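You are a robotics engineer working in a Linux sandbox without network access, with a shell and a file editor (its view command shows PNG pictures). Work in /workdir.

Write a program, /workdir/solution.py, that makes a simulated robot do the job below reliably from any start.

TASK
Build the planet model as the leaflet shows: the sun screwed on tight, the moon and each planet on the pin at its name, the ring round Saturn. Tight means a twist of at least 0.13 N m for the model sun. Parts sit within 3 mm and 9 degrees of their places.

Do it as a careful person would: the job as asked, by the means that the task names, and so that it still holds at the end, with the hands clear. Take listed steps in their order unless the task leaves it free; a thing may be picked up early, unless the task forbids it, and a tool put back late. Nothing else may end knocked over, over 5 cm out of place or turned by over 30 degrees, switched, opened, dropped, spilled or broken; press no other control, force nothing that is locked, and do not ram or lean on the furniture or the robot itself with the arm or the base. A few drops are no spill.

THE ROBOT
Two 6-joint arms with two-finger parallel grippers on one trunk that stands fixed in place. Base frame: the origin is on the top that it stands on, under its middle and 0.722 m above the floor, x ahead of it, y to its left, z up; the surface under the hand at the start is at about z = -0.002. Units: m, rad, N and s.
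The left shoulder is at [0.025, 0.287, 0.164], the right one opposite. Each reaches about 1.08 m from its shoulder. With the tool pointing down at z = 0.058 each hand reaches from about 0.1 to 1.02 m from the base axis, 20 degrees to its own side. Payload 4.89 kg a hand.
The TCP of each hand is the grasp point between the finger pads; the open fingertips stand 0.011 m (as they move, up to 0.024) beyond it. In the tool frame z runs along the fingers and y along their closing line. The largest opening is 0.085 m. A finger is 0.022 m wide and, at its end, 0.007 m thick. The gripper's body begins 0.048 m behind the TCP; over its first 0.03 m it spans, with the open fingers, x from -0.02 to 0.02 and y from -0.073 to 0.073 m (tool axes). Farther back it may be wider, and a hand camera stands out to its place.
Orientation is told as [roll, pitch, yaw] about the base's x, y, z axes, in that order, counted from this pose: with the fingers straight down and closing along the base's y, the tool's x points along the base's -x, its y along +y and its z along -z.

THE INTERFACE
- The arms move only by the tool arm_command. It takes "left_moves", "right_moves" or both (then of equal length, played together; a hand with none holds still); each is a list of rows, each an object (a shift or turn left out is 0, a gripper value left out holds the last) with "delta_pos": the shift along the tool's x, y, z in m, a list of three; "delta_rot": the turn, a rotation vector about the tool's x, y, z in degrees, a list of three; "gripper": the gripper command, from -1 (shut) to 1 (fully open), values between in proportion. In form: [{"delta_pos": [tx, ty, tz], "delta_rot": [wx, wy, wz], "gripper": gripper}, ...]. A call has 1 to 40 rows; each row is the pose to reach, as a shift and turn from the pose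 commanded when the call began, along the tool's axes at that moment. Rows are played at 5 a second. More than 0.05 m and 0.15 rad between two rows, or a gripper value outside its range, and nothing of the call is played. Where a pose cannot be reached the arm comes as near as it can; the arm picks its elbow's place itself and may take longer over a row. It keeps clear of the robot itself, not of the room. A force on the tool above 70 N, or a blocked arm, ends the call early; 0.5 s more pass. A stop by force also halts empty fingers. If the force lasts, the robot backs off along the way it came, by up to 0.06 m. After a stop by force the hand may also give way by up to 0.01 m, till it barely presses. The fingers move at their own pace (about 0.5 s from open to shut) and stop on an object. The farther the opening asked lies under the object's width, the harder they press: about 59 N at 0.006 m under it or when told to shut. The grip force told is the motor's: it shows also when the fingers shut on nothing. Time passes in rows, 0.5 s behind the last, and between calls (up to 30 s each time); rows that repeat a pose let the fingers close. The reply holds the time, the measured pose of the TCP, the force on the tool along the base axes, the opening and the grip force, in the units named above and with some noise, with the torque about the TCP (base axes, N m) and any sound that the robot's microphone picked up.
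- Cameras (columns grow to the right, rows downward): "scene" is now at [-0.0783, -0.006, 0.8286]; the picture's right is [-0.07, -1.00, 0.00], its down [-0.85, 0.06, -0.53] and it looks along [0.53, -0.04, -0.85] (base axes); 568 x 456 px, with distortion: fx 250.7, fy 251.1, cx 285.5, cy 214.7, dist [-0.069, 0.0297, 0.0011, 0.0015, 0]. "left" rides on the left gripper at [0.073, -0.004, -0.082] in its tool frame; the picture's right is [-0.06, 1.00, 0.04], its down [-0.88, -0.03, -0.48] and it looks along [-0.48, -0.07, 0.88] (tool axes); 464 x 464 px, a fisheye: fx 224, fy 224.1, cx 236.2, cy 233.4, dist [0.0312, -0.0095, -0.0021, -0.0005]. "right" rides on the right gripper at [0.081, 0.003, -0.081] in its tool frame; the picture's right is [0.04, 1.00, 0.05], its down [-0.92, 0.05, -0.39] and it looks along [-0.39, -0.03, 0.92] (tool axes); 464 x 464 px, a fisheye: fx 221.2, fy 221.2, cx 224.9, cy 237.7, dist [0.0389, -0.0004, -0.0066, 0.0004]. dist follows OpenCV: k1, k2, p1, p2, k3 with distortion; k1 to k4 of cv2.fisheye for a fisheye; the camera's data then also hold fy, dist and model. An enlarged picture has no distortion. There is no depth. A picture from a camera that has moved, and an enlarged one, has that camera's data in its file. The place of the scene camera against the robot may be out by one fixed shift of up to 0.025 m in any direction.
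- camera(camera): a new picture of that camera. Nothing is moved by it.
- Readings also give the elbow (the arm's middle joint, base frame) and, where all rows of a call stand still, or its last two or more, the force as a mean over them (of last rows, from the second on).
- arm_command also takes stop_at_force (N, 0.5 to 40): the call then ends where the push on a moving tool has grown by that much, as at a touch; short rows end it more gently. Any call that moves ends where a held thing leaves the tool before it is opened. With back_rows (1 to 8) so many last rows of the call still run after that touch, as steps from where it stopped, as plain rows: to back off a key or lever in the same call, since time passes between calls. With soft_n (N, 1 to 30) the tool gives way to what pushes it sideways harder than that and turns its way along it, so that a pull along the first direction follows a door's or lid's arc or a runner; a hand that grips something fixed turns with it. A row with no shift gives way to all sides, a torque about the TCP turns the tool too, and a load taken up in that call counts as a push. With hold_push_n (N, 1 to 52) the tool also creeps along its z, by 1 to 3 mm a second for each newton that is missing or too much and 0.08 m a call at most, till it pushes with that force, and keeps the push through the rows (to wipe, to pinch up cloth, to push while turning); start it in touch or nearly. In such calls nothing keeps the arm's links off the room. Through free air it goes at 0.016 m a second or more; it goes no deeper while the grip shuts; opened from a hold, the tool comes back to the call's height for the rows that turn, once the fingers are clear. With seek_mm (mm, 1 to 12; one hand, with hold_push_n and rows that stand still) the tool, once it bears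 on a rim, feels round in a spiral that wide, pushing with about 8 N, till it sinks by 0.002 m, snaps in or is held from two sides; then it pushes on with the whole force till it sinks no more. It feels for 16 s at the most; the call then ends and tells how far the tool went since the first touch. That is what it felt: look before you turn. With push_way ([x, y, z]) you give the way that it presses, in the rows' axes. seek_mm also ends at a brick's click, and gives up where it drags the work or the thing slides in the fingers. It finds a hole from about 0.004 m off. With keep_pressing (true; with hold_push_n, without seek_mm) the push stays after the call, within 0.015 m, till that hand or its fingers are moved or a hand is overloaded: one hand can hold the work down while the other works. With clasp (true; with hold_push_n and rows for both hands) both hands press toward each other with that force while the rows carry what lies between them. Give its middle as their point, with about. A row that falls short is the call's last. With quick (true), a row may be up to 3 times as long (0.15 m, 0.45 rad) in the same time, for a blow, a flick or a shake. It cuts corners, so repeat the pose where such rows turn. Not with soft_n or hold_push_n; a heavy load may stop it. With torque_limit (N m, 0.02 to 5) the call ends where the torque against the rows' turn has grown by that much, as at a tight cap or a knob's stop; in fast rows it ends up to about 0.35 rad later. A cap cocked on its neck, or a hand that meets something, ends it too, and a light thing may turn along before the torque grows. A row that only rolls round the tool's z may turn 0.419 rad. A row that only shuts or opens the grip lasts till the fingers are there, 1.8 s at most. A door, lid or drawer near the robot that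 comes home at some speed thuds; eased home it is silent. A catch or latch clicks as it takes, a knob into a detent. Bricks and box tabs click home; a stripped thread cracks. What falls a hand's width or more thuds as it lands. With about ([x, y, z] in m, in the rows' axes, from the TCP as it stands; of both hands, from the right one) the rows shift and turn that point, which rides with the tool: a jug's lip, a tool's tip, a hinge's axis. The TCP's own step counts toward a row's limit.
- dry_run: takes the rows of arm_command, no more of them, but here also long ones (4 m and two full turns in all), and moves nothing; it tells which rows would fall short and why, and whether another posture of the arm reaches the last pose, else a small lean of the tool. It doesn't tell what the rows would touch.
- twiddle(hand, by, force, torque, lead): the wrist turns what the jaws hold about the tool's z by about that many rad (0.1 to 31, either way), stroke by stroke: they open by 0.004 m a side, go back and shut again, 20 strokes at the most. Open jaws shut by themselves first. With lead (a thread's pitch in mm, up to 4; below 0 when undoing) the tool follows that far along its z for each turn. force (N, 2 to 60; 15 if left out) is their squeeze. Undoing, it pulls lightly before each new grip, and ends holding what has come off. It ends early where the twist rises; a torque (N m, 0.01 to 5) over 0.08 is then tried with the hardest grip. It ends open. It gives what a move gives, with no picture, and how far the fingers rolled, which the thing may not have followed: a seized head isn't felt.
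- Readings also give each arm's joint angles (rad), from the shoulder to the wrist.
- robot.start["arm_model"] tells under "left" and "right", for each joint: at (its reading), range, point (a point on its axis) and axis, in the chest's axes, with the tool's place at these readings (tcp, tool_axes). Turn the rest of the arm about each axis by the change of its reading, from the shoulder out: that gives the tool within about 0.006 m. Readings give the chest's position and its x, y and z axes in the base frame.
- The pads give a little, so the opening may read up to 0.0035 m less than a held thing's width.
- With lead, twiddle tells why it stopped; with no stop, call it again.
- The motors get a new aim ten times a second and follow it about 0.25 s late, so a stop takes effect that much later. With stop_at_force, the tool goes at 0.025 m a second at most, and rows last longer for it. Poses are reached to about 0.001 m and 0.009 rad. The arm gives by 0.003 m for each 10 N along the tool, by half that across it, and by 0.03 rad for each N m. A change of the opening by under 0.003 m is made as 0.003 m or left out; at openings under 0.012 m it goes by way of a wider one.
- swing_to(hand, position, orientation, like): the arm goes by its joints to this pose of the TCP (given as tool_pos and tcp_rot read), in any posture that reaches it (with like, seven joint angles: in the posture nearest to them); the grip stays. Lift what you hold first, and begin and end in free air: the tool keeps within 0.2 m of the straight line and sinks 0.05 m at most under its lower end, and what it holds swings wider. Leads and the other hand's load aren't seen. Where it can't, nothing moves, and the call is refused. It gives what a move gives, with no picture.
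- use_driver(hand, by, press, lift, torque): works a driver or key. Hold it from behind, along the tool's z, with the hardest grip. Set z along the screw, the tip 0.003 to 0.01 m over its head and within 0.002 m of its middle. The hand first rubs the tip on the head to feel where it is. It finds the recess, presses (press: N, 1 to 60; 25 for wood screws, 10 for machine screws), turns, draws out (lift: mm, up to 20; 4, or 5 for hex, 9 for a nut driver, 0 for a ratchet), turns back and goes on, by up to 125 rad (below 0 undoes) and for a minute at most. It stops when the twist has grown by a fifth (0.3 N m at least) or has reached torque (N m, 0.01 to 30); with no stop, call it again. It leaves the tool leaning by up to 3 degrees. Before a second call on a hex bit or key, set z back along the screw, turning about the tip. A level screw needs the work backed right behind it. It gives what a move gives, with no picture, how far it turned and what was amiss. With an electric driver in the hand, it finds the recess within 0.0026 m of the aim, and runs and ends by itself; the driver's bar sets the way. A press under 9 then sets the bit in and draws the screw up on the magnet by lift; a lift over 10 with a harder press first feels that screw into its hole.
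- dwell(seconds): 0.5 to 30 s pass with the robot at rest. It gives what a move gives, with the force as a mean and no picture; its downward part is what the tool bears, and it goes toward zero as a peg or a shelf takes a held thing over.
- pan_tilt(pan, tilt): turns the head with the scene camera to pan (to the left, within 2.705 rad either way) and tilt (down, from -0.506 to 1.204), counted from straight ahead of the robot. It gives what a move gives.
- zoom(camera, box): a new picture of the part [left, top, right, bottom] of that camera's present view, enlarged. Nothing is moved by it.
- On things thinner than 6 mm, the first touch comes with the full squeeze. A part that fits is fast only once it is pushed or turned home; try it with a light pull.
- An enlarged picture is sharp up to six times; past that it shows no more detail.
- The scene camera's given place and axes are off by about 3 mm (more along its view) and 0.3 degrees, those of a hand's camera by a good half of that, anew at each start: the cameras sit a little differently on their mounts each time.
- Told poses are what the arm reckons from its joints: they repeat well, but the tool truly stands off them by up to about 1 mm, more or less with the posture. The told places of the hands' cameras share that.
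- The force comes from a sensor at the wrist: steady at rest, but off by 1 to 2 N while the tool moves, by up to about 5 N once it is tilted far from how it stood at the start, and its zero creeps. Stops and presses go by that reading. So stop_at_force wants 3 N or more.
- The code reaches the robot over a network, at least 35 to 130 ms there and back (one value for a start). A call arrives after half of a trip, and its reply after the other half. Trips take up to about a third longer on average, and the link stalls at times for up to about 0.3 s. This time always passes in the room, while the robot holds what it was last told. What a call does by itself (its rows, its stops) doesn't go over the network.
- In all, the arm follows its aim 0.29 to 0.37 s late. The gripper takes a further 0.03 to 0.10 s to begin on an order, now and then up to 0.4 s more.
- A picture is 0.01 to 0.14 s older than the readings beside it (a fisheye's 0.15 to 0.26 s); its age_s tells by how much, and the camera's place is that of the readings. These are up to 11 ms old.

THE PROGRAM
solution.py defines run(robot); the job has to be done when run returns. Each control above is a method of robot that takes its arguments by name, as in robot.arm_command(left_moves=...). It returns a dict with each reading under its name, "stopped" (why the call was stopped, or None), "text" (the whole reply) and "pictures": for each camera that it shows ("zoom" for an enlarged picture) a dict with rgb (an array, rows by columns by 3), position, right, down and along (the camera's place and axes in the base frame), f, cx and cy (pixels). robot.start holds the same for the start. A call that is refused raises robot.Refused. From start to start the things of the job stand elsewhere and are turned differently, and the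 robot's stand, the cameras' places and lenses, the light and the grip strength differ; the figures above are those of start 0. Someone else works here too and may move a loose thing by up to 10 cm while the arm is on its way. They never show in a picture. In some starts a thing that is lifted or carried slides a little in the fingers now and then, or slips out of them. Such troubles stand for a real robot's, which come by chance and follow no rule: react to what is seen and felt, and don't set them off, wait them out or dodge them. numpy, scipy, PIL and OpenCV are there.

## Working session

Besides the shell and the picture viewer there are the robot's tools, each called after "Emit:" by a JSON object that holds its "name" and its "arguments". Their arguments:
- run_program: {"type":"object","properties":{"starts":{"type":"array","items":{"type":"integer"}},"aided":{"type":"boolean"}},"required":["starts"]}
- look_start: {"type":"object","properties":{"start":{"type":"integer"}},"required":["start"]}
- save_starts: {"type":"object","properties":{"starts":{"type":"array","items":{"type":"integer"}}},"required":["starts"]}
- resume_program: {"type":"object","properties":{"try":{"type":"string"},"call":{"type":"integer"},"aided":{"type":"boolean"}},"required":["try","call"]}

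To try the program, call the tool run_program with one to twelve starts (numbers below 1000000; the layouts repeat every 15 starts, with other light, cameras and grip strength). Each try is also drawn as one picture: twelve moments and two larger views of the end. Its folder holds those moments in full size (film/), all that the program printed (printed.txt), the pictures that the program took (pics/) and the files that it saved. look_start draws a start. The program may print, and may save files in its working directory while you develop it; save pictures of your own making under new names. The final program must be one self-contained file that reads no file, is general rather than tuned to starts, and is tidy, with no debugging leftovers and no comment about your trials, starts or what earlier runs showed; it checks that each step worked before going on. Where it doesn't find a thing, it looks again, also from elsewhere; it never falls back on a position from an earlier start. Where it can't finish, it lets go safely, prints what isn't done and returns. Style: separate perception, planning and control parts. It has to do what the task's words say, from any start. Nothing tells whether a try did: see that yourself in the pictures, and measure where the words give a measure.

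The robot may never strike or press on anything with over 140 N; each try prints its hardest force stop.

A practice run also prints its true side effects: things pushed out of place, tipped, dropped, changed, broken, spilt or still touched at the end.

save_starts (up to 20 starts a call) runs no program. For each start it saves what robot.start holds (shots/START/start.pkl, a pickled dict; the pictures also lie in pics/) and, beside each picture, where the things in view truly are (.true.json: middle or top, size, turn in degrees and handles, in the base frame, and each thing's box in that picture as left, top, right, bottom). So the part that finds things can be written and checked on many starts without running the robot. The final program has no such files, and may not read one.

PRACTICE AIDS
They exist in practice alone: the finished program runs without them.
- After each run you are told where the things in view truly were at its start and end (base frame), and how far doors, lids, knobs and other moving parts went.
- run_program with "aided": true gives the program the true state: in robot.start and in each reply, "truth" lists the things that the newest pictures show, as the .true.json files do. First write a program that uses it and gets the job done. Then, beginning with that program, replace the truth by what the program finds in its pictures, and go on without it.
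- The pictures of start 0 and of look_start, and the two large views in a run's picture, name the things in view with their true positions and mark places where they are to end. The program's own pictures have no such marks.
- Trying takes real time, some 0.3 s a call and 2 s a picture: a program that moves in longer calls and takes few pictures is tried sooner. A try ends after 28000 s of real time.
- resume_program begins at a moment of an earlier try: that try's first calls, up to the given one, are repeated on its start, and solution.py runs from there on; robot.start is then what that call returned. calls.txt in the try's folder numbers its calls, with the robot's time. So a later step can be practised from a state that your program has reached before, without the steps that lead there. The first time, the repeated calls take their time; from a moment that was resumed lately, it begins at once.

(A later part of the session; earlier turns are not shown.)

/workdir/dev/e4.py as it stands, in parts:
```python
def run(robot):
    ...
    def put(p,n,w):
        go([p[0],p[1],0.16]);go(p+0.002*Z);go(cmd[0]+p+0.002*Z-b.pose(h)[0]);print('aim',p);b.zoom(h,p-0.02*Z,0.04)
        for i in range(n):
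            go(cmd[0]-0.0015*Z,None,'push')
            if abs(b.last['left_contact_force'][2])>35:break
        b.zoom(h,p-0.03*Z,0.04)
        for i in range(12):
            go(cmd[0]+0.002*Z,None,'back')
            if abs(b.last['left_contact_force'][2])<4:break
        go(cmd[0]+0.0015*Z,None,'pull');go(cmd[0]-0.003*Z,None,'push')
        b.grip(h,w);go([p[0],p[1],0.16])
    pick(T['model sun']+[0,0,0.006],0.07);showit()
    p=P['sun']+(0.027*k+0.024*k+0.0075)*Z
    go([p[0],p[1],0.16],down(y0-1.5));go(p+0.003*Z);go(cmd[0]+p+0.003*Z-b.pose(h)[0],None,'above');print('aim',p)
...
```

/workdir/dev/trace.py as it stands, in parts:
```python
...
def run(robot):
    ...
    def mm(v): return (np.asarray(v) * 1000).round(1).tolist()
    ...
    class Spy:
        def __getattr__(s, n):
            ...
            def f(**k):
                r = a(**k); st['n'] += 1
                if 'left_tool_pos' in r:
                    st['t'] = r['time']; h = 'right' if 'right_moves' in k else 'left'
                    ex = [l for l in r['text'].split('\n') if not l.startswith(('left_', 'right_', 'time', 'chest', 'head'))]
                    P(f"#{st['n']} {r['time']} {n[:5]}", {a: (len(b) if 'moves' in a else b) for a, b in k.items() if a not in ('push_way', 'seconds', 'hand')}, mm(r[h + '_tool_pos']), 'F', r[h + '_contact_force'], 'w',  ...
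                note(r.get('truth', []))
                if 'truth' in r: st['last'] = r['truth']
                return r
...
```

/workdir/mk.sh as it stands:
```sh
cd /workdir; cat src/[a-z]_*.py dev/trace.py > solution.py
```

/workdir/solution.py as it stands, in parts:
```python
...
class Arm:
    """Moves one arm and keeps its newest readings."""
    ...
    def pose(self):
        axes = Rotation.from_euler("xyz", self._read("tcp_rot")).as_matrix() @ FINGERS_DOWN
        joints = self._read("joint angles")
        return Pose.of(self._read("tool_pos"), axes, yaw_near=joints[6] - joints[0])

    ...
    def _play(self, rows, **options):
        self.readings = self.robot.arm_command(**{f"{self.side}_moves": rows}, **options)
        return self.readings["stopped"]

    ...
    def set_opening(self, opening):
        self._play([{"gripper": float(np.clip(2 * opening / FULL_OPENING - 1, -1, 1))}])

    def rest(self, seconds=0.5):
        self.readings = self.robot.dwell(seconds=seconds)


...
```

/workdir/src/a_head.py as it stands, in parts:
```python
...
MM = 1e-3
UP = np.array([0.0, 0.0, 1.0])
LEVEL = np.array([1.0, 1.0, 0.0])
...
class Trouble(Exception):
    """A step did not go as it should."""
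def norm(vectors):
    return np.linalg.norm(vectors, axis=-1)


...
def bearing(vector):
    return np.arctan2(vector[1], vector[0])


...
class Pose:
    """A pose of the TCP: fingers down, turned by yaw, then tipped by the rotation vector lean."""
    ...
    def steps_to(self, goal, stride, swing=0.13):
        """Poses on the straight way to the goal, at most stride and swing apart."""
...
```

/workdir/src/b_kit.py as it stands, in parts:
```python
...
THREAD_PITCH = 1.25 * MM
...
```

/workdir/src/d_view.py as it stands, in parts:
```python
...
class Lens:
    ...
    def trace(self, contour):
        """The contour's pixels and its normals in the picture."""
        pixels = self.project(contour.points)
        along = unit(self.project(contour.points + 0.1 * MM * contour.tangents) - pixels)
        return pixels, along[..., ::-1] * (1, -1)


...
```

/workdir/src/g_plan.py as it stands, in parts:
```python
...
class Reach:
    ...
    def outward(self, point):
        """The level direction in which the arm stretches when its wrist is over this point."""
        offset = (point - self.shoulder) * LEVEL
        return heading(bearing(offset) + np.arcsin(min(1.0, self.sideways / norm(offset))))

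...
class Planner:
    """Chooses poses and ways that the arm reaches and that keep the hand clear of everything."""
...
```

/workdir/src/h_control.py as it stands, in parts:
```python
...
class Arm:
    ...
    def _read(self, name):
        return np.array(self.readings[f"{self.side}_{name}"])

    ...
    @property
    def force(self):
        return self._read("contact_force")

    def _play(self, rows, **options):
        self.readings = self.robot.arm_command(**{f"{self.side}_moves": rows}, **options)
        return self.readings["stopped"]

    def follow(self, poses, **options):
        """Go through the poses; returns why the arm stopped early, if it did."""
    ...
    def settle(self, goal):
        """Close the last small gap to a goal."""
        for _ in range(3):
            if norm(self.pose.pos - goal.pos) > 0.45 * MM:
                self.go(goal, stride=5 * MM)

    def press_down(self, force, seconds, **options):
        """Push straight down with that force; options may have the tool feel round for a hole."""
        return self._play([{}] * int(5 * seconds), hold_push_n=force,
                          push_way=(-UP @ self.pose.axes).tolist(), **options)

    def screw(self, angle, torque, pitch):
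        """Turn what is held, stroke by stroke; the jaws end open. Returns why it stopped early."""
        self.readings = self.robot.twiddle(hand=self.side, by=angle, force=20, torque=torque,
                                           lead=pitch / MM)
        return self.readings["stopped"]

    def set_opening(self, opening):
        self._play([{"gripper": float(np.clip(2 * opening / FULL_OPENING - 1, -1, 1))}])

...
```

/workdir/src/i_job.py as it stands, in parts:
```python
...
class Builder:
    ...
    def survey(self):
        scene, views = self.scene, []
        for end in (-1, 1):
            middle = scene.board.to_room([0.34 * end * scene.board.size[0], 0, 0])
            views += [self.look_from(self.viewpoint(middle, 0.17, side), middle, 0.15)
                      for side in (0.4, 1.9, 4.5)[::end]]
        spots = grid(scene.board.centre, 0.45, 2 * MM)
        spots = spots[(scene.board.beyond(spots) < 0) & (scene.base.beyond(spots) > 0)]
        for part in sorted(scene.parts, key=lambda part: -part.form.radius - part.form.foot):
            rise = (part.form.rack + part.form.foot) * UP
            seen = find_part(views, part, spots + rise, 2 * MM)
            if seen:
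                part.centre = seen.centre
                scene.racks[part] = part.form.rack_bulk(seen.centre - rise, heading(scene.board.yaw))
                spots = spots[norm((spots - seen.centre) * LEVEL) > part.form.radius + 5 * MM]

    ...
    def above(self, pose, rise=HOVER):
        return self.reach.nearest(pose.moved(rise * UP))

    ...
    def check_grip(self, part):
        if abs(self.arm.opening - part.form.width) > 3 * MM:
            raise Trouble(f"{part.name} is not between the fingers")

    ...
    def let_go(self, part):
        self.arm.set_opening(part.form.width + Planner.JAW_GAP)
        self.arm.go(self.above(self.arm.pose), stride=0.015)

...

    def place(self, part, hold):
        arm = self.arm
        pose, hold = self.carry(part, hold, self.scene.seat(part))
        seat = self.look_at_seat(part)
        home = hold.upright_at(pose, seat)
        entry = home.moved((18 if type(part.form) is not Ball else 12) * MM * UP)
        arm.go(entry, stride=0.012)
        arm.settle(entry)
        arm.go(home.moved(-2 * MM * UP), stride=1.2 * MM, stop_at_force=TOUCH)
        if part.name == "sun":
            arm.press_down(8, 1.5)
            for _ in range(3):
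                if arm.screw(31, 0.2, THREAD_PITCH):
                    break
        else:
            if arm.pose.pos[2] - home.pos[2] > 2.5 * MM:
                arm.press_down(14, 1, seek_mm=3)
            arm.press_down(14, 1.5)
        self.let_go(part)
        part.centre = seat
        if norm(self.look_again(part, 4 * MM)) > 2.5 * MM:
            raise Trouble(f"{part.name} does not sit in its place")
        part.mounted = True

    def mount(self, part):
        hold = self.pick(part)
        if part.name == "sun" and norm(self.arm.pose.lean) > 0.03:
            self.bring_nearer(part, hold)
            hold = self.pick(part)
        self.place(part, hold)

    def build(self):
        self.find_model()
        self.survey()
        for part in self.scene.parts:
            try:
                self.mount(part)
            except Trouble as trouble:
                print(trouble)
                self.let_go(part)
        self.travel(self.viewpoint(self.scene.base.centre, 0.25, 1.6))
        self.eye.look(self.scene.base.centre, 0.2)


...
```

```bash
cd /workdir && sed -i "s/if not l.startswith(('left_', 'right_', 'time', 'chest', 'head'))/if not l.startswith(('left_', 'right_', 'time', 'chest', 'head', 'left joints', 'right joints'))/" dev/trace.py; sed -E 's/(left|right) joints allow[^]]*\]//' runs/013_start4/log.txt > /tmp/l.txt; grep -E "^ *#.* w [0-9.]+ +[a-z]" /tmp/l.txt | cut -c1-420; grep -E "find_part|grasp" /tmp/l.txt | sed -n '16,200p' | sed -E 's/ +/ /g; s/= find_part//; s/\.\. 0.001 ->//; s/Seen\(\[[^]]*\],\[[^]]*\],//; s/\([0-9.]+s\)//' | tr '\n' ' '; echo; grep TRUTH /tmp/l.txt | tac | sort -s -u -k2,3 
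```

```text
    #60 117.6 arm_c {'left_moves': 12, 'stop_at_force': 4} [458.7, 38.2, 38.3] F [0.1, 0.3, 0.3] w 51.3  stopped in row 12 (left hand): the force on the tool changed by as much as was asked; the commanded pose now lies on the row's line, as far along as the tool got
    #80 145.7 arm_c {'left_moves': 12, 'stop_at_force': 7.0} [469.2, -147.1, 78.7] F [0.8, 0.2, 0.4] w 50.4  stopped in row 12 (left hand): the force on the tool changed by as much as was asked; the commanded pose now lies on the row's line, as far along as the tool got
    #82 212.0 twidd {'by': 31, 'force': 20, 'torque': 0.2, 'lead': 1.25} [468.6, -148.2, 77.1] F [0.0, 0.1, -0.1] w 73.7 fingers rolled: 15.184 strokes: 7 stopped: the twist at the wrist rose to the torque asked for
  #268 482.6 arm_c {'left_moves': 1} [508.2, -259.9, 160.9] F [0.1, 1.2, -0.3] w 56.1  heard: thud
  #287 507.8 arm_c {'left_moves': 1} [543.9, -293.6, 157.6] F [0.5, 0.6, 0.2] w 53.2  heard: thud
 = grasp sun -> Pose([628.7, -316.5, 38.5],2.09,6)    (v14) sun  0.92)    (v15) sun  0.92)    (v16) sun  0.85)   = grasp sun -> Pose([457.8, 36.6, 38.4],0.13,0)    (v17) sun  0.92)    (v18) sun  0.92)    (v19) sun  0.87)    (v21) sun  0.92)   = grasp Mercury -> Pose([153.5, 155.2, 33.6],-1.70,0)    (v22) Mercury  0.92)    (v23) Mercury  0.92)    (v24) Mercury  0.73)   = grasp Venus -> Pose([588.4, -227.9, 36.4],0.00,0)    (v26) Venus  0.92)    (v27) Venus  0.92)    (v28) Venus  0.85)    (v30) Venus  None   = grasp Earth -> Pose([278.3, 129.0, 36.8],0.00,0)    (v31) Earth  0.90)    (v32) Earth  0.92)    (v33) Earth  0.85)   = grasp moon -> Pose([589.9, -146.3, 36.0],-0.00,0)    (v35) moon  0.92)    (v36) moon  0.92)    (v37) moon  0.79)   = grasp Mars -> Pose([672.8, -219.0, 34.8],0.00,0)    (v39) Mars  0.92)    (v40) Mars  0.90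)    (v41) Mars  0.90)   = grasp the rod of Jupiter -> Pose([508.8, -260.1, 84.2],2.09,0)    (v43) the rod of Jupiter  0.91)    (v44) the rod of Jupiter  0.93)    (v45) the rod of Jupiter  0.67)   = grasp the rod of Saturn -> Pose([544.8, -291.8, 84.2],2.09,0)    (v47) the rod of Saturn  0.94)    (v48) the rod of Saturn  0.91)    (v49) the rod of Saturn  0.73)   = grasp the rod of Uranus -> Pose([175.1, 34.1, 58.1],-0.79,0)    (v51) the rod of Uranus  0.88)    (v52) the rod of Uranus  0.93)    (v53) the rod of Uranus  0.82)   = grasp the rod of Neptune -> Pose([139.1, 65.9, 58.2],-3.80,0)    (v55) the rod of Neptune  0.94)    (v56) the rod of Neptune  0.96)    (v57) the rod of Neptune  0.73)   = grasp Jupiter -> Pose([234.6, 167.2, 43.9],1.83,0)    (v59) Jupiter  0.92)    (v60) Jupiter  0.92)    (v61) Jupiter  0.79)    (v62) the rod of Jupiter  None   = grasp Saturn -> Pose([629.5, -181.0, 39.9],0.00,0)    (v63) Saturn  0.90)    (v64) Saturn  0.91)    (v65) Saturn  0.91)    (v66) the rod of Saturn  None   = grasp Uranus -> Pose([187.6, 207.8, 38.7],-1.44,3)    (v67) Uranus  0.92)    (v68) Uranus  0.92)    (v69) Uranus  0.83)    (v70) the rod of Uranus  None   = grasp Neptune -> Pose([548.6, -193.1, 38.3],0.00,0)    (v71) Neptune  0.92)    (v72) Neptune  0.92)    (v73) Neptune  0.90)    (v74) the rod of Neptune  None   = grasp the ring -> Pose([218.0, 97.9, 28.6],1.83,0)    (v75) the ring  0.95)    (v76) the ring  0.95)    (v77) the ring  0.87)    (v78) Saturn  None  
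       TRUTH long rod [0.297, -0.057, 0.045] tilt 0 yaw -153.0 [0.004, 0.085]
     TRUTH model earth [0.413, -0.061, 0.036] tilt 0 yaw 129.0 [0.023, 0.048]
     TRUTH model jupiter [0.508, -0.259, 0.041] tilt 0 yaw 144.0 [0.02, 0.062]
     TRUTH model mars [0.358, -0.21, 0.014] tilt 50 yaw 140.0 [-0.003, 0.031]
         TRUTH model mercury [0.462, -0.079, 0.032] tilt 0 yaw 113.0 [0.023, 0.04]
       TRUTH model moon [0.409, -0.038, 0.03] tilt 180 yaw -33.0 [0.023, 0.037]
     TRUTH model neptune [0.064, -0.133, 0.009] tilt 40 yaw 71.0 [-0.014, 0.032]
     TRUTH model saturn [0.592, -0.248, 0.022] tilt 127 yaw 114.0 [-0.011, 0.055]
         TRUTH model sun [0.469, -0.141, 0.066] tilt 0 yaw 46.0 [0.041, 0.09]
     TRUTH model uranus [0.168, 0.137, 0.018] tilt 180 yaw -98.0 [0.004, 0.032]
         TRUTH model venus [0.389, -0.133, 0.035] tilt 0 yaw -21.0 [0.023, 0.046]
     TRUTH planet model base [0.413, -0.037, 0.027] tilt 0 yaw 118.0 [0.004, 0.05]
     TRUTH planet ring [0.629, -0.18, 0.006] tilt 0 yaw 131.0 [0.004, 0.008]
     TRUTH short rod [0.259, -0.004, 0.032] tilt 0 yaw -130.0 [0.004, 0.059]
```

View /workdir/runs/013_start4/film.png

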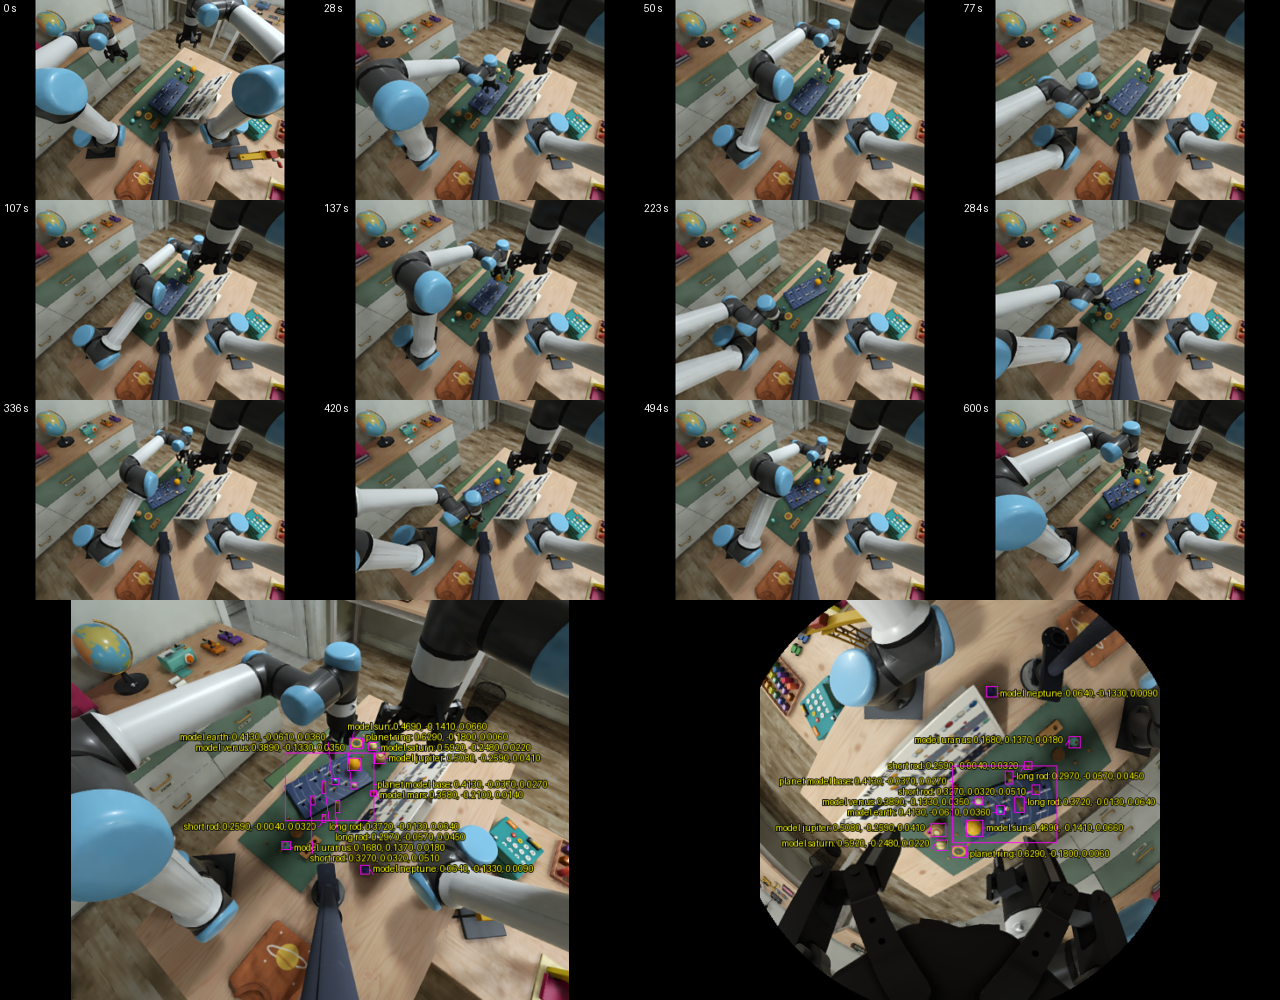

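```bash
cd /workdir && cat > dev/e7.py <<'EOF'
def run(robot):
    a=Arm(robot,'left')
    def rep(tag):
        r=a.readings;T={t['name']:t for t in r.get('truth',[])}
        print(tag,r['time'],round(a.pose.yaw,3),round(a.pose.pos[2],4),r['left_contact_force'],r['left_ft_torque'][2],r['left_gripper_width'],r['left_gripper_force'],(r['stopped'] or '')[:30],[(T[n]['yaw'],T[n]['centre']) for n in('model sun','planet model base') if n in T])
    rep('start');w=a.opening+0.011;p=a.pose
    print(robot.start['text'][-200:])
    def roll(by,step,**k):
        n=int(abs(by)/step+0.5)
        return a._play([{'delta_rot':[0,0,float(np.degrees(by*i/n))],'delta_pos':[0,0,max(0,by)*i/n*0.00125/6.283]} for i in range(1,n+1)],**k)
    for stroke in range(7):
        st=roll(3,0.1,torque_limit=0.08);rep('turn')
        if st:break
        a.set_opening(w);roll(-3,0.3);a.set_opening(0);rep('regrip')
    a.rest(1);rep('rest')
    a.set_opening(w);a.rest(1);rep('open');a.set_opening(0);a.rest(1);rep('shut')
    for i in range(14):
        roll(0.006,0.006);a.rest(0.5);rep('step')
EOF
cat src/[a-h]_*.py dev/e7.py > solution.py
```

```text
(no output)
```

Emit:
{"name": "resume_program", "arguments": {"try": "013_start4", "call": 81, "aided": true}}

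```text
start 4: the program ran to its end; ended at 252 s after 54 calls; force stops 0; side effects: sky sun is still touched; picture: runs/014_start4/film.png
truly, at the start (base frame, m): model mercury middle [0.153, 0.155, 0.019], turned 113.0 degrees; model venus middle [0.588, -0.228, 0.022], turned -21.0 degrees; model earth middle [0.278, 0.129, 0.023], turned -158.0 degrees; model moon middle [0.589, -0.146, 0.018], turned 32.0 degrees; model mars middle [0.673, -0.219, 0.021], turned 168.0 degrees; long rod middle [0.508, -0.26, 0.048], turned -61.0 degrees; model jupiter middle [0.234, 0.167, 0.032], turned 139.0 degrees; long rod middle [0.544, -0.292, 0.048], turned -132.0 degrees; model saturn middle [0.629, -0.181, 0.028], turned 139.0 degrees; planet ring middle [0.218, 0.097, 0.014], turned 126.0 degrees; short rod middle [0.138, 0.065, 0.035], turned -149.0 degrees; model uranus middle [0.187, 0.209, 0.025], turned 160.0 degrees; short rod middle [0.174, 0.034, 0.035], turned 15.0 degrees; model neptune middle [0.548, -0.193, 0.025], turned 178.0 degrees; model sun middle [0.629, -0.318, 0.029], turned -95.0 degrees; leaflet middle [0.269, -0.292, 0.128], turned 135.0 degrees
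truly, at the end (base frame, m): model mercury middle [0.153, 0.155, 0.019], turned 113.0 degrees; model venus middle [0.588, -0.228, 0.022], turned -21.0 degrees; model earth middle [0.278, 0.129, 0.023], turned -158.0 degrees; model moon middle [0.589, -0.146, 0.018], turned 32.0 degrees; model mars middle [0.673, -0.219, 0.021], turned 168.0 degrees; long rod middle [0.508, -0.26, 0.048], turned -61.0 degrees; model jupiter middle [0.234, 0.167, 0.032], turned 139.0 degrees; long rod middle [0.544, -0.292, 0.048], turned -132.0 degrees; model saturn middle [0.629, -0.181, 0.028], turned 139.0 degrees; planet ring middle [0.218, 0.097, 0.014], turned 126.0 degrees; short rod middle [0.138, 0.065, 0.035], turned -149.0 degrees; model uranus middle [0.187, 0.209, 0.025], turned 160.0 degrees; short rod middle [0.174, 0.034, 0.035], turned 15.0 degrees; model neptune middle [0.548, -0.193, 0.025], turned 178.0 degrees; model sun middle [0.469, -0.148, 0.066], turned 78.0 degrees; planet model base middle [0.38, -0.07, 0.027], turned 139.0 degrees
0.6 -2.87 0.0723 [0.4, 0.4, 0.4] 0.01 0.0508 48.7  [(96.0, [0.469, -0.148, 0.066]), (139.0, [0.38, -0.07, 0.027])]
regrip 216.1 0.133 0.0726 [0.0, 1.0, 2.4] -0.01 0.0517 48.7  [(96.0, [0.469, -0.148, 0.066]), (139.0, [0.38, -0.07, 0.027])]
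turn 217.5 -0.098 0.0725 [0.5, 0.2, 0.7] -0.12 0.0517 48.5 stopped in row 4 (left hand):  [(82.0, [0.469, -0.148, 0.066]), (139.0, [0.38, -0.07, 0.027])]
rest 219.1 -0.098 0.0725 [0.1, 0.0, 0.4] -0.1 0.0517 48.4  [(82.0, [0.469, -0.148, 0.066]), (139.0, [0.38, -0.07, 0.027])]
open 221.7 -0.098 0.0725 [0.4, 0.2, 0.0] -0.03 0.0616 0.1  [(82.0, [0.469, -0.148, 0.066]), (139.0, [0.38, -0.07, 0.027])]
shut 225.0 -0.098 0.0729 [0.0, 0.0, 0.0] -0.02 0.0517 48.6  [(82.0, [0.469, -0.148, 0.066]), (139.0, [0.38, -0.07, 0.027])]
step 226.9 -0.098 0.0729 [0.4, 0.0, 0.2] -0.02 0.0517 48.9  [(82.0, [0.469, -0.148, 0.066]), (139.0, [0.38, -0.07, 0.027])]
step 228.9 -0.103 0.0729 [-0.3, 0.1, 0.0] 0.06 0.0517 48.5  [(82.0, [0.469, -0.148, 0.066]), (139.0, [0.38, -0.07, 0.027])]
step 230.8 -0.108 0.0729 [0.2, 0.2, -0.1] 0.06 0.0517 48.7  [(82.0, [0.469, -0.148, 0.066]), (139.0, [0.38, -0.07, 0.027])]
step 232.8 -0.115 0.0729 [0.0, -0.2, 0.1] 0.07 0.0517 48.9  [(81.0, [0.469, -0.148, 0.066]), (139.0, [0.38, -0.07, 0.027])]
step 234.7 -0.12 0.0729 [0.1, 0.0, 0.0] 0.06 0.0517 48.3  [(81.0, [0.469, -0.148, 0.066]), (139.0, [0.38, -0.07, 0.027])]
step 236.7 -0.126 0.0729 [0.3, 0.1, -0.3] 0.06 0.0517 48.4  [(81.0, [0.469, -0.148, 0.066]), (139.0, [0.38, -0.07, 0.027])]
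step 238.7 -0.133 0.0729 [0.1, 0.3, -0.3] 0.07 0.0517 49.0  [(80.0, [0.469, -0.148, 0.066]), (139.0, [0.38, -0.07, 0.027])]
step 240.6 -0.138 0.0729 [0.1, 0.0, -0.2] 0.08 0.0517 48.4  [(80.0, [0.469, -0.148, 0.066]), (139.0, [0.38, -0.07, 0.027])]
step 242.6 -0.143 0.0729 [0.3, 0.0, -0.2] 0.08 0.0517 48.3  [(80.0, [0.469, -0.148, 0.066]), (139.0, [0.38, -0.07, 0.027])]
step 244.5 -0.148 0.0729 [0.2, -0.1, -0.1] 0.09 0.0517 48.5  [(80.0, [0.469, -0.148, 0.066]), (139.0, [0.38, -0.07, 0.027])]
step 246.5 -0.153 0.0729 [0.3, -0.1, -0.2] 0.09 0.0517 48.8  [(79.0, [0.469, -0.148, 0.066]), (139.0, [0.38, -0.07, 0.027])]
step 248.4 -0.161 0.0729 [0.1, -0.1, -0.1] 0.09 0.0517 48.6  [(79.0, [0.469, -0.148, 0.066]), (139.0, [0.38, -0.07, 0.027])]
step 250.4 -0.166 0.0729 [0.1, -0.1, 0.0] 0.09 0.0517 48.4  [(79.0, [0.469, -0.148, 0.066]), (139.0, [0.38, -0.07, 0.027])]
step 252.3 -0.174 0.0729 [0.1, -0.1, 0.1] 0.1 0.0517 48.5  [(78.0, [0.469, -0.148, 0.066]), (139.0, [0.38, -0.07, 0.027])]
```

```bash
cd /workdir && head -16 runs/014_start4/printed.txt | cut -c1-220
```

```text
start 147.8 0.135 0.0784 [-0.9, 1.8, 7.1] 0.0 0.0504 48.8  [(-125.0, [0.468, -0.148, 0.069]), (139.0, [0.38, -0.07, 0.027])]
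ft joints allow a turn about the tool's z of: [3.84, -2.094]
chest position: [0.0001, 0.0, 0.164]
chest axes: [[1.0, 0.0, 0.0001], [0.0, 1.0, 0.0], [-0.0001, 0.0, 1.0]]
head pan, tilt: [-0.091, 1.061]
turn 154.5 -2.864 0.0782 [-4.3, 3.2, 10.1] 0.0 0.0504 48.3  [(63.0, [0.469, -0.148, 0.068]), (139.0, [0.38, -0.07, 0.027])]
regrip 160.4 0.135 0.0742 [0.0, 0.4, 0.4] -0.02 0.0513 48.5  [(63.0, [0.468, -0.148, 0.068]), (139.0, [0.38, -0.07, 0.027])]
turn 167.5 -2.864 0.0737 [-0.2, 1.0, -0.3] -0.02 0.0513 48.5  [(-109.0, [0.469, -0.148, 0.067]), (139.0, [0.38, -0.07, 0.027])]
regrip 173.0 0.134 0.0738 [-0.2, 0.5, 0.5] -0.01 0.0517 48.3  [(-109.0, [0.469, -0.148, 0.067]), (139.0, [0.38, -0.07, 0.027])]
turn 180.5 -2.867 0.0732 [0.1, 0.5, 0.1] 0.01 0.0517 47.8  [(79.0, [0.469, -0.148, 0.067]), (139.0, [0.38, -0.07, 0.027])]
regrip 186.4 0.133 0.0733 [0.1, 0.4, 0.1] -0.05 0.0504 48.7  [(79.0, [0.469, -0.148, 0.067]), (139.0, [0.38, -0.07, 0.027])]
turn 198.4 -2.868 0.0727 [-0.1, 0.6, 0.4] 0.0 0.0504 48.4  [(-92.0, [0.469, -0.148, 0.066]), (139.0, [0.38, -0.07, 0.027])]
regrip 203.9 0.134 0.0729 [0.0, 0.0, 0.4] -0.01 0.0508 48.8  [(-92.0, [0.469, -0.148, 0.066]), (139.0, [0.38, -0.07, 0.027])]
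turn 210.6 -2.87 0.0723 [0.4, 0.4, 0.4] 0.01 0.0508 48.7  [(96.0, [0.469, -0.148, 0.066]), (139.0, [0.38, -0.07, 0.027])]
regrip 216.1 0.133 0.0726 [0.0, 1.0, 2.4] -0.01 0.0517 48.7  [(96.0, [0.469, -0.148, 0.066]), (139.0, [0.38, -0.07, 0.027])]
turn 217.5 -0.098 0.0725 [0.5, 0.2, 0.7] -0.12 0.0517 48.5 stopped in row 4 (left hand):  [(82.0, [0.469, -0.148, 0.066]), (139.0, [0.38, -0.07, 0.027])]
```

```bash
cd /workdir && python - <<'EOF'
s=open('dev/e7.py').read()
s=s[:s.index("    for stroke in")].replace("    print(robot.start['text'][-200:])\n","")+'''    for i in range(12):
        roll(0.04,0.02);a.rest(0.5);rep('step')
        if a.readings['left_ft_torque'][2]>0.36:break
    a.set_opening(w);a.rest(1);rep('open');a.set_opening(0);a.rest(1);rep('shut')
    for i in range(4):
        roll(-0.015,0.015);a.rest(0.5);rep('back')
'''
open('dev/e8.py','w').write(s)
EOF
cat src/[a-h]_*.py dev/e8.py > solution.py; tail -2 runs/014_start4/calls.txt
```

```text
134 251.3 s arm_command
135 252.3 s dwell
```

Emit:
{"name": "resume_program", "arguments": {"try": "014_start4", "call": 135, "aided": true}}

```text
start 4: the program ran to its end; ended at 279 s after 24 calls; force stops 0; side effects: sky sun is still touched; picture: runs/015_start4/film.png
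truly, at the start (base frame, m): model mercury middle [0.153, 0.155, 0.019], turned 113.0 degrees; model venus middle [0.588, -0.228, 0.022], turned -21.0 degrees; model earth middle [0.278, 0.129, 0.023], turned -158.0 degrees; model moon middle [0.589, -0.146, 0.018], turned 32.0 degrees; model mars middle [0.673, -0.219, 0.021], turned 168.0 degrees; long rod middle [0.508, -0.26, 0.048], turned -61.0 degrees; model jupiter middle [0.234, 0.167, 0.032], turned 139.0 degrees; long rod middle [0.544, -0.292, 0.048], turned -132.0 degrees; model saturn middle [0.629, -0.181, 0.028], turned 139.0 degrees; planet ring middle [0.218, 0.097, 0.014], turned 126.0 degrees; short rod middle [0.138, 0.065, 0.035], turned -149.0 degrees; model uranus middle [0.187, 0.209, 0.025], turned 160.0 degrees; short rod middle [0.174, 0.034, 0.035], turned 15.0 degrees; model neptune middle [0.548, -0.193, 0.025], turned 178.0 degrees; model sun middle [0.629, -0.318, 0.029], turned -95.0 degrees; leaflet middle [0.269, -0.292, 0.128], turned 135.0 degrees
truly, at the end (base frame, m): model mercury middle [0.153, 0.155, 0.019], turned 113.0 degrees; model earth middle [0.278, 0.129, 0.023], turned -158.0 degrees; model moon middle [0.589, -0.146, 0.018], turned 32.0 degrees; long rod middle [0.508, -0.26, 0.048], turned -61.0 degrees; model jupiter middle [0.234, 0.167, 0.032], turned 139.0 degrees; long rod middle [0.544, -0.292, 0.048], turned -132.0 degrees; model saturn middle [0.629, -0.181, 0.028], turned 139.0 degrees; planet ring middle [0.218, 0.097, 0.014], turned 126.0 degrees; short rod middle [0.138, 0.065, 0.035], turned -149.0 degrees; model uranus middle [0.187, 0.209, 0.025], turned 160.0 degrees; short rod middle [0.174, 0.034, 0.035], turned 15.0 degrees; model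 neptune middle [0.548, -0.193, 0.025], turned 178.0 degrees; model sun middle [0.469, -0.148, 0.066], turned 69.0 degrees; planet model base middle [0.38, -0.07, 0.027], turned 139.0 degrees; green work board middle [0.395, -0.052, 0.008], turned 139.0 degrees; leaflet middle [0.269, -0.292, 0.128], turned 135.0 degrees
start 252.3 -0.174 0.0727 [0.1, -0.1, 0.1] 0.1 0.0517 48.7  [(78.0, [0.469, -0.148, 0.066]), (139.0, [0.38, -0.07, 0.027])]
step 254.5 -0.211 0.0727 [-0.2, 0.2, 0.3] 0.11 0.0517 48.4  [(76.0, [0.469, -0.148, 0.066]), (139.0, [0.38, -0.07, 0.027])]
step 256.6 -0.251 0.0727 [-0.5, 0.1, 0.0] 0.12 0.0517 48.4  [(74.0, [0.469, -0.148, 0.066]), (139.0, [0.38, -0.07, 0.027])]
step 258.8 -0.295 0.0727 [-0.2, 0.5, 0.4] 0.14 0.0517 48.5  [(71.0, [0.469, -0.148, 0.066]), (139.0, [0.38, -0.07, 0.027])]
step 260.9 -0.332 0.0727 [-0.2, 0.2, 0.4] 0.15 0.0517 48.3  [(69.0, [0.469, -0.148, 0.066]), (139.0, [0.38, -0.07, 0.027])]
step 263.1 -0.377 0.0727 [-0.2, 0.5, 0.4] 0.12 0.0517 48.4  [(67.0, [0.469, -0.148, 0.066]), (139.0, [0.38, -0.07, 0.027])]
step 265.2 -0.396 0.0727 [-0.4, 0.6, 0.0] 0.59 0.0517 48.9  [(65.0, [0.469, -0.148, 0.066]), (139.0, [0.38, -0.07, 0.027])]
open 267.8 -0.419 0.0726 [-0.5, 0.1, 0.1] -0.01 0.0625 0.0  [(65.0, [0.469, -0.148, 0.066]), (139.0, [0.38, -0.07, 0.027])]
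shut 271.1 -0.419 0.073 [-0.7, 0.6, 2.9] -0.01 0.0517 48.8  [(65.0, [0.469, -0.148, 0.066]), (139.0, [0.38, -0.07, 0.027])]
back 273.1 -0.405 0.073 [-0.6, 1.1, 2.6] -0.18 0.0517 48.5  [(66.0, [0.469, -0.148, 0.066]), (139.0, [0.38, -0.07, 0.027])]
back 275.1 -0.393 0.073 [-0.3, 1.2, 3.1] -0.17 0.0517 48.7  [(67.0, [0.469, -0.148, 0.066]), (139.0, [0.38, -0.07, 0.027])]
back 277.0 -0.38 0.073 [-0.4, 1.0, 2.6] -0.17 0.0517 48.5  [(68.0, [0.469, -0.148, 0.066]), (139.0, [0.38, -0.07, 0.027])]
back 278.9 -0.363 0.073 [0.0, 0.8, 2.9] -0.17 0.0517 48.5  [(69.0, [0.469, -0.148, 0.066]), (139.0, [0.38, -0.07, 0.027])]
```

```bash
cd /workdir && python - <<'EOF'
s=open('src/h_control.py').read()
a=s.index("    def screw(");b=s.index("    def set_opening(")
s=s[:a]+s[b:]
s=s.replace('''    def force(self):
        return self._read("contact_force")
''','''    def force(self):
        return self._read("contact_force")

    @property
    def twist(self):
        """The torque against a clockwise turn, as seen from above."""
        return self._read("ft_torque")[2]
''')
s=s.replace("if norm(self.pose.pos - goal.pos) > 0.45 * MM:","if norm((self.pose.pos - goal.pos) * (1, 1, 0.5)) > 0.7 * MM:")
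open('src/h_control.py','w').write(s)
s=open('src/i_job.py').read()
s=s.replace('''            arm.press_down(8, 1.5)
            for _ in range(3):
                if arm.screw(31, 0.2, THREAD_PITCH):
                    break
''','''            self.screw_on(part)
''')
s=s.replace('''    def place(self''','''    def screw_on(self, part):
        arm = self.arm
        start = Pose(arm.pose.pos, bearing(self.reach.outward(arm.pose.pos)) + 2.5)

        def turned(angle):
            pose = arm.pose
            return Pose(start.pos * LEVEL + (pose.pos[2] - angle * THREAD_PITCH / (2 * np.pi)) * UP,
                        pose.yaw - angle)

        arm.press_down(5, 1)
        for _ in range(9):
            angle = arm.pose.yaw - start.yaw + 4.2
            snug = angle > 0 and arm.follow(arm.pose.steps_to(turned(angle), 1, 0.11), torque_limit=0.08)
            arm.set_opening(part.form.width + Planner.JAW_GAP)
            arm.follow(arm.pose.steps_to(replace(turned(0), yaw=start.yaw), 1, 0.14))
            arm.rest()
            slack = arm.twist
            arm.set_opening(0)
            self.check_grip(part)
            for step in range(70 if snug else 0):
                arm.follow([replace(arm.pose, yaw=arm.pose.yaw - 0.015)] * 3)
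                if arm.twist - slack > 0.24:
                    return
                if step > 3 and arm.twist - slack < 0.03:
                    break
        raise Trouble("the sun does not get tight")

    def place(self''')
s=s.replace('''            try:
                self.mount(part)
            except Trouble as trouble:
                print(trouble)
                self.let_go(part)
''','''            self.mount(part)
''')
open('src/i_job.py','w').write(s)
s=open('dev/trace.py').read()
s=s.replace("'w', mm(r[h + '_gripper_width']), *ex)","'w', mm(r[h + '_gripper_width']), 'T', r[h + '_ft_torque'][2], *[l.replace('(left hand): the force on the tool changed by as much as was asked; the commanded pose now lies on the row\\'s line, as far along as the tool got','FORCE') for l in ex])")
s=s.replace("{a: (len(b) if 'moves' in a else b) for a, b in k.items() if a not in ('push_way', 'seconds', 'hand')}","*[(len(b) if 'moves' in a else f'{a[:4]}={b}') for a, b in k.items() if a not in ('push_way', 'seconds', 'hand')]")
open('dev/trace.py','w').write(s)
EOF
sh mk.sh
```

```text
(no output)
```

Emit:
{"name": "run_program", "arguments": {"starts": [4,17,22], "aided": true}}

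```text
start 4: the program ran to its end; ended at 759 s after 425 calls; force stops 0; side effects: none; picture: runs/016_start4/film.png
truly, at the start (base frame, m): model mercury middle [0.153, 0.155, 0.019], turned 113.0 degrees; model venus middle [0.588, -0.228, 0.022], turned -21.0 degrees; model earth middle [0.278, 0.129, 0.023], turned -158.0 degrees; model moon middle [0.589, -0.146, 0.018], turned 32.0 degrees; model mars middle [0.673, -0.219, 0.021], turned 168.0 degrees; long rod middle [0.508, -0.26, 0.048], turned -61.0 degrees; model jupiter middle [0.234, 0.167, 0.032], turned 139.0 degrees; long rod middle [0.544, -0.292, 0.048], turned -132.0 degrees; model saturn middle [0.629, -0.181, 0.028], turned 139.0 degrees; planet ring middle [0.218, 0.097, 0.014], turned 126.0 degrees; short rod middle [0.138, 0.065, 0.035], turned -149.0 degrees; model uranus middle [0.187, 0.209, 0.025], turned 160.0 degrees; short rod middle [0.174, 0.034, 0.035], turned 15.0 degrees; model neptune middle [0.548, -0.193, 0.025], turned 178.0 degrees; model sun middle [0.629, -0.318, 0.029], turned -95.0 degrees; leaflet middle [0.269, -0.292, 0.128], turned 135.0 degrees
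truly, at the end (base frame, m): model mercury middle [0.464, -0.086, 0.049], turned 113.0 degrees; model venus middle [0.389, -0.139, 0.052], turned -21.0 degrees; model earth middle [0.416, -0.062, 0.053], turned 142.0 degrees; model moon middle [0.419, -0.016, 0.047], turned 90.0 degrees; model mars middle [0.35, -0.101, 0.051], turned 168.0 degrees; long rod middle [0.376, -0.014, 0.05], turned -61.0 degrees; model jupiter middle [0.376, -0.014, 0.103], turned 139.0 degrees; long rod middle [0.299, -0.057, 0.049], turned -130.0 degrees; model saturn middle [0.3, -0.057, 0.099], turned 139.0 degrees; planet ring middle [0.299, -0.057, 0.098], turned 126.0 degrees; short rod middle [0.33, 0.033, 0.036], turned -134.0 degrees; model uranus middle [0.331, 0.033, 0.069], turned 160.0 degrees; short rod middle [0.261, -0.002, 0.036], turned 14.0 degrees; model neptune middle [0.261, -0.002, 0.069], turned 171.0 degrees; model sun middle [0.47, -0.15, 0.066], turned 82.0 degrees; planet model base middle [0.382, -0.071, 0.027], turned 138.0 degrees

start 17: the program ran to its end; ended at 447 s after 211 calls; force stops 0; side effects: none; picture: runs/016_start17/film.png
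truly, at the start (base frame, m): model mercury middle [0.301, 0.116, 0.019], turned -8.0 degrees; model venus middle [0.67, -0.346, 0.023], turned -161.0 degrees; model earth middle [0.422, 0.067, 0.024], turned -95.0 degrees; model moon middle [0.686, -0.264, 0.018], turned 165.0 degrees; model mars middle [0.757, -0.352, 0.021], turned 60.0 degrees; long rod middle [0.584, -0.364, 0.049], turned -36.0 degrees; model jupiter middle [0.385, 0.114, 0.033], turned 96.0 degrees; long rod middle [0.301, -0.01, 0.049], turned -88.0 degrees; model saturn middle [0.72, -0.306, 0.029], turned 129.0 degrees; planet ring middle [0.358, 0.047, 0.014], turned 136.0 degrees; short rod middle [0.27, 0.028, 0.035], turned 141.0 degrees; model uranus middle [0.636, -0.304, 0.026], turned 44.0 degrees; short rod middle [0.615, -0.403, 0.035], turned -167.0 degrees; model neptune middle [0.345, 0.164, 0.025], turned -91.0 degrees; model sun middle [0.664, -0.427, 0.029], turned 74.0 degrees; leaflet middle [0.277, -0.336, 0.128], turned 136.0 degrees
truly, at the end (base frame, m): model mercury middle [0.569, -0.18, 0.05], turned 60.0 degrees; model venus middle [0.483, -0.22, 0.053], turned -162.0 degrees; model earth middle [0.524, -0.147, 0.054], turned -92.0 degrees; model moon middle [0.536, -0.102, 0.048], turned 164.0 degrees; model mars middle [0.757, -0.352, 0.021], turned 60.0 degrees; long rod middle [0.584, -0.364, 0.049], turned -36.0 degrees; model jupiter middle [0.385, 0.114, 0.033], turned 96.0 degrees; long rod middle [0.301, -0.01, 0.049], turned -88.0 degrees; model saturn middle [0.72, -0.306, 0.029], turned 129.0 degrees; planet ring middle [0.358, 0.047, 0.014], turned 136.0 degrees; short rod middle [0.27, 0.028, 0.035], turned 141.0 degrees; model uranus middle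 [0.636, -0.304, 0.026], turned 44.0 degrees; short rod middle [0.615, -0.403, 0.035], turned -167.0 degrees; model neptune middle [0.345, 0.164, 0.025], turned -91.0 degrees; model sun middle [0.563, -0.245, 0.067], turned 126.0 degrees; green work board middle [0.508, -0.135, 0.008], turned 129.0 degrees
Not done: Mars is not where it was

start 22: the program crashed; ended at 497 s after 251 calls; force stops 0; side effects: none; picture: runs/016_start22/film.png
truly, at the start (base frame, m): model mercury middle [0.299, 0.097, 0.013], turned 66.0 degrees; model venus middle [0.654, -0.341, 0.016], turned 154.0 degrees; model earth middle [0.415, 0.052, 0.017], turned 81.0 degrees; model moon middle [0.669, -0.262, 0.012], turned -2.0 degrees; model mars middle [0.737, -0.346, 0.015], turned 119.0 degrees; long rod middle [0.602, -0.395, 0.041], turned -29.0 degrees; model jupiter middle [0.379, 0.096, 0.026], turned -93.0 degrees; long rod middle [0.27, 0.013, 0.041], turned -3.0 degrees; model saturn middle [0.702, -0.302, 0.022], turned 129.0 degrees; planet ring middle [0.351, 0.032, 0.008], turned 108.0 degrees; short rod middle [0.3, -0.023, 0.028], turned -12.0 degrees; model uranus middle [0.341, 0.143, 0.019], turned 129.0 degrees; short rod middle [0.572, -0.359, 0.028], turned 177.0 degrees; model neptune middle [0.622, -0.301, 0.019], turned -34.0 degrees; model sun middle [0.671, -0.436, 0.023], turned -60.0 degrees; leaflet middle [0.249, -0.343, 0.123], turned 126.0 degrees
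truly, at the end (base frame, m): model mercury middle [0.558, -0.182, 0.042], turned 159.0 degrees; model venus middle [0.478, -0.221, 0.045], turned 153.0 degrees; model earth middle [0.516, -0.152, 0.046], turned 81.0 degrees; model moon middle [0.526, -0.108, 0.041], turned -2.0 degrees; model mars middle [0.447, -0.179, 0.044], turned 119.0 degrees; long rod middle [0.485, -0.099, 0.043], turned -5.0 degrees; model jupiter middle [0.379, 0.096, 0.026], turned -93.0 degrees; long rod middle [0.27, 0.013, 0.041], turned -3.0 degrees; model saturn middle [0.702, -0.302, 0.022], turned 129.0 degrees; planet ring middle [0.351, 0.032, 0.008], turned 108.0 degrees; short rod middle [0.3, -0.023, 0.028], turned -12.0 degrees; model uranus middle [0.341, 0.143, 0.019], turned 129.0 degrees; short rod middle [0.572, -0.359, 0.028], turned 177.0 degrees; model neptune middle [0.622, -0.301, 0.019], turned -34.0 degrees; model sun middle [0.554, -0.244, 0.059], turned 131.0 degrees; planet model base middle [0.482, -0.155, 0.021], turned 129.0 degrees
Traceback (most recent call last):
  File "solution.py", line 1413, in run
    try: _run(Spy())
         ~~~~^^^^^^^
  File "solution.py", line 1347, in run
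    Builder(robot).build()
    ~~~~~~~~~~~~~~~~~~~~^^
  File "solution.py", line 1340, in build
    self.mount(part)
    ~~~~~~~~~~^^^^^^
  File "solution.py", line 1402, in g
    try: r = f(*a, **k)
             ~^^^^^^^^^
  File "solution.py", line 1330, in mount
    hold = self.pick(part)
  File "solution.py", line 1402, in g
    try: r = f(*a, **k)
             ~^^^^^^^^^
  File "solution.py", line 1228, in pick
    grasp = self.planner.grasp(part)
  File "solution.py", line 1402, in g
    try: r = f(*a, **k)
             ~^^^^^^^^^
  File "solution.py", line 991, in grasp
    pose = tilted(part.centre, yaw, tilt, roll).placing(point, part.centre)
  File "solution.py", line 106, in placing
    return self.moved(room_point - self.to_room(tool_point))
                                   ~~~~~~~~~~~~^^^^^^^^^^^^
  File "solution.py", line 99, in to_room
    return self.pos + points @ self.axes.T
           ~~~~~~~~~^~~~~~~~~~~~~~~~~~~~~~
TypeError: unsupported operand type(s) for +: 'NoneType' and 'float'
```

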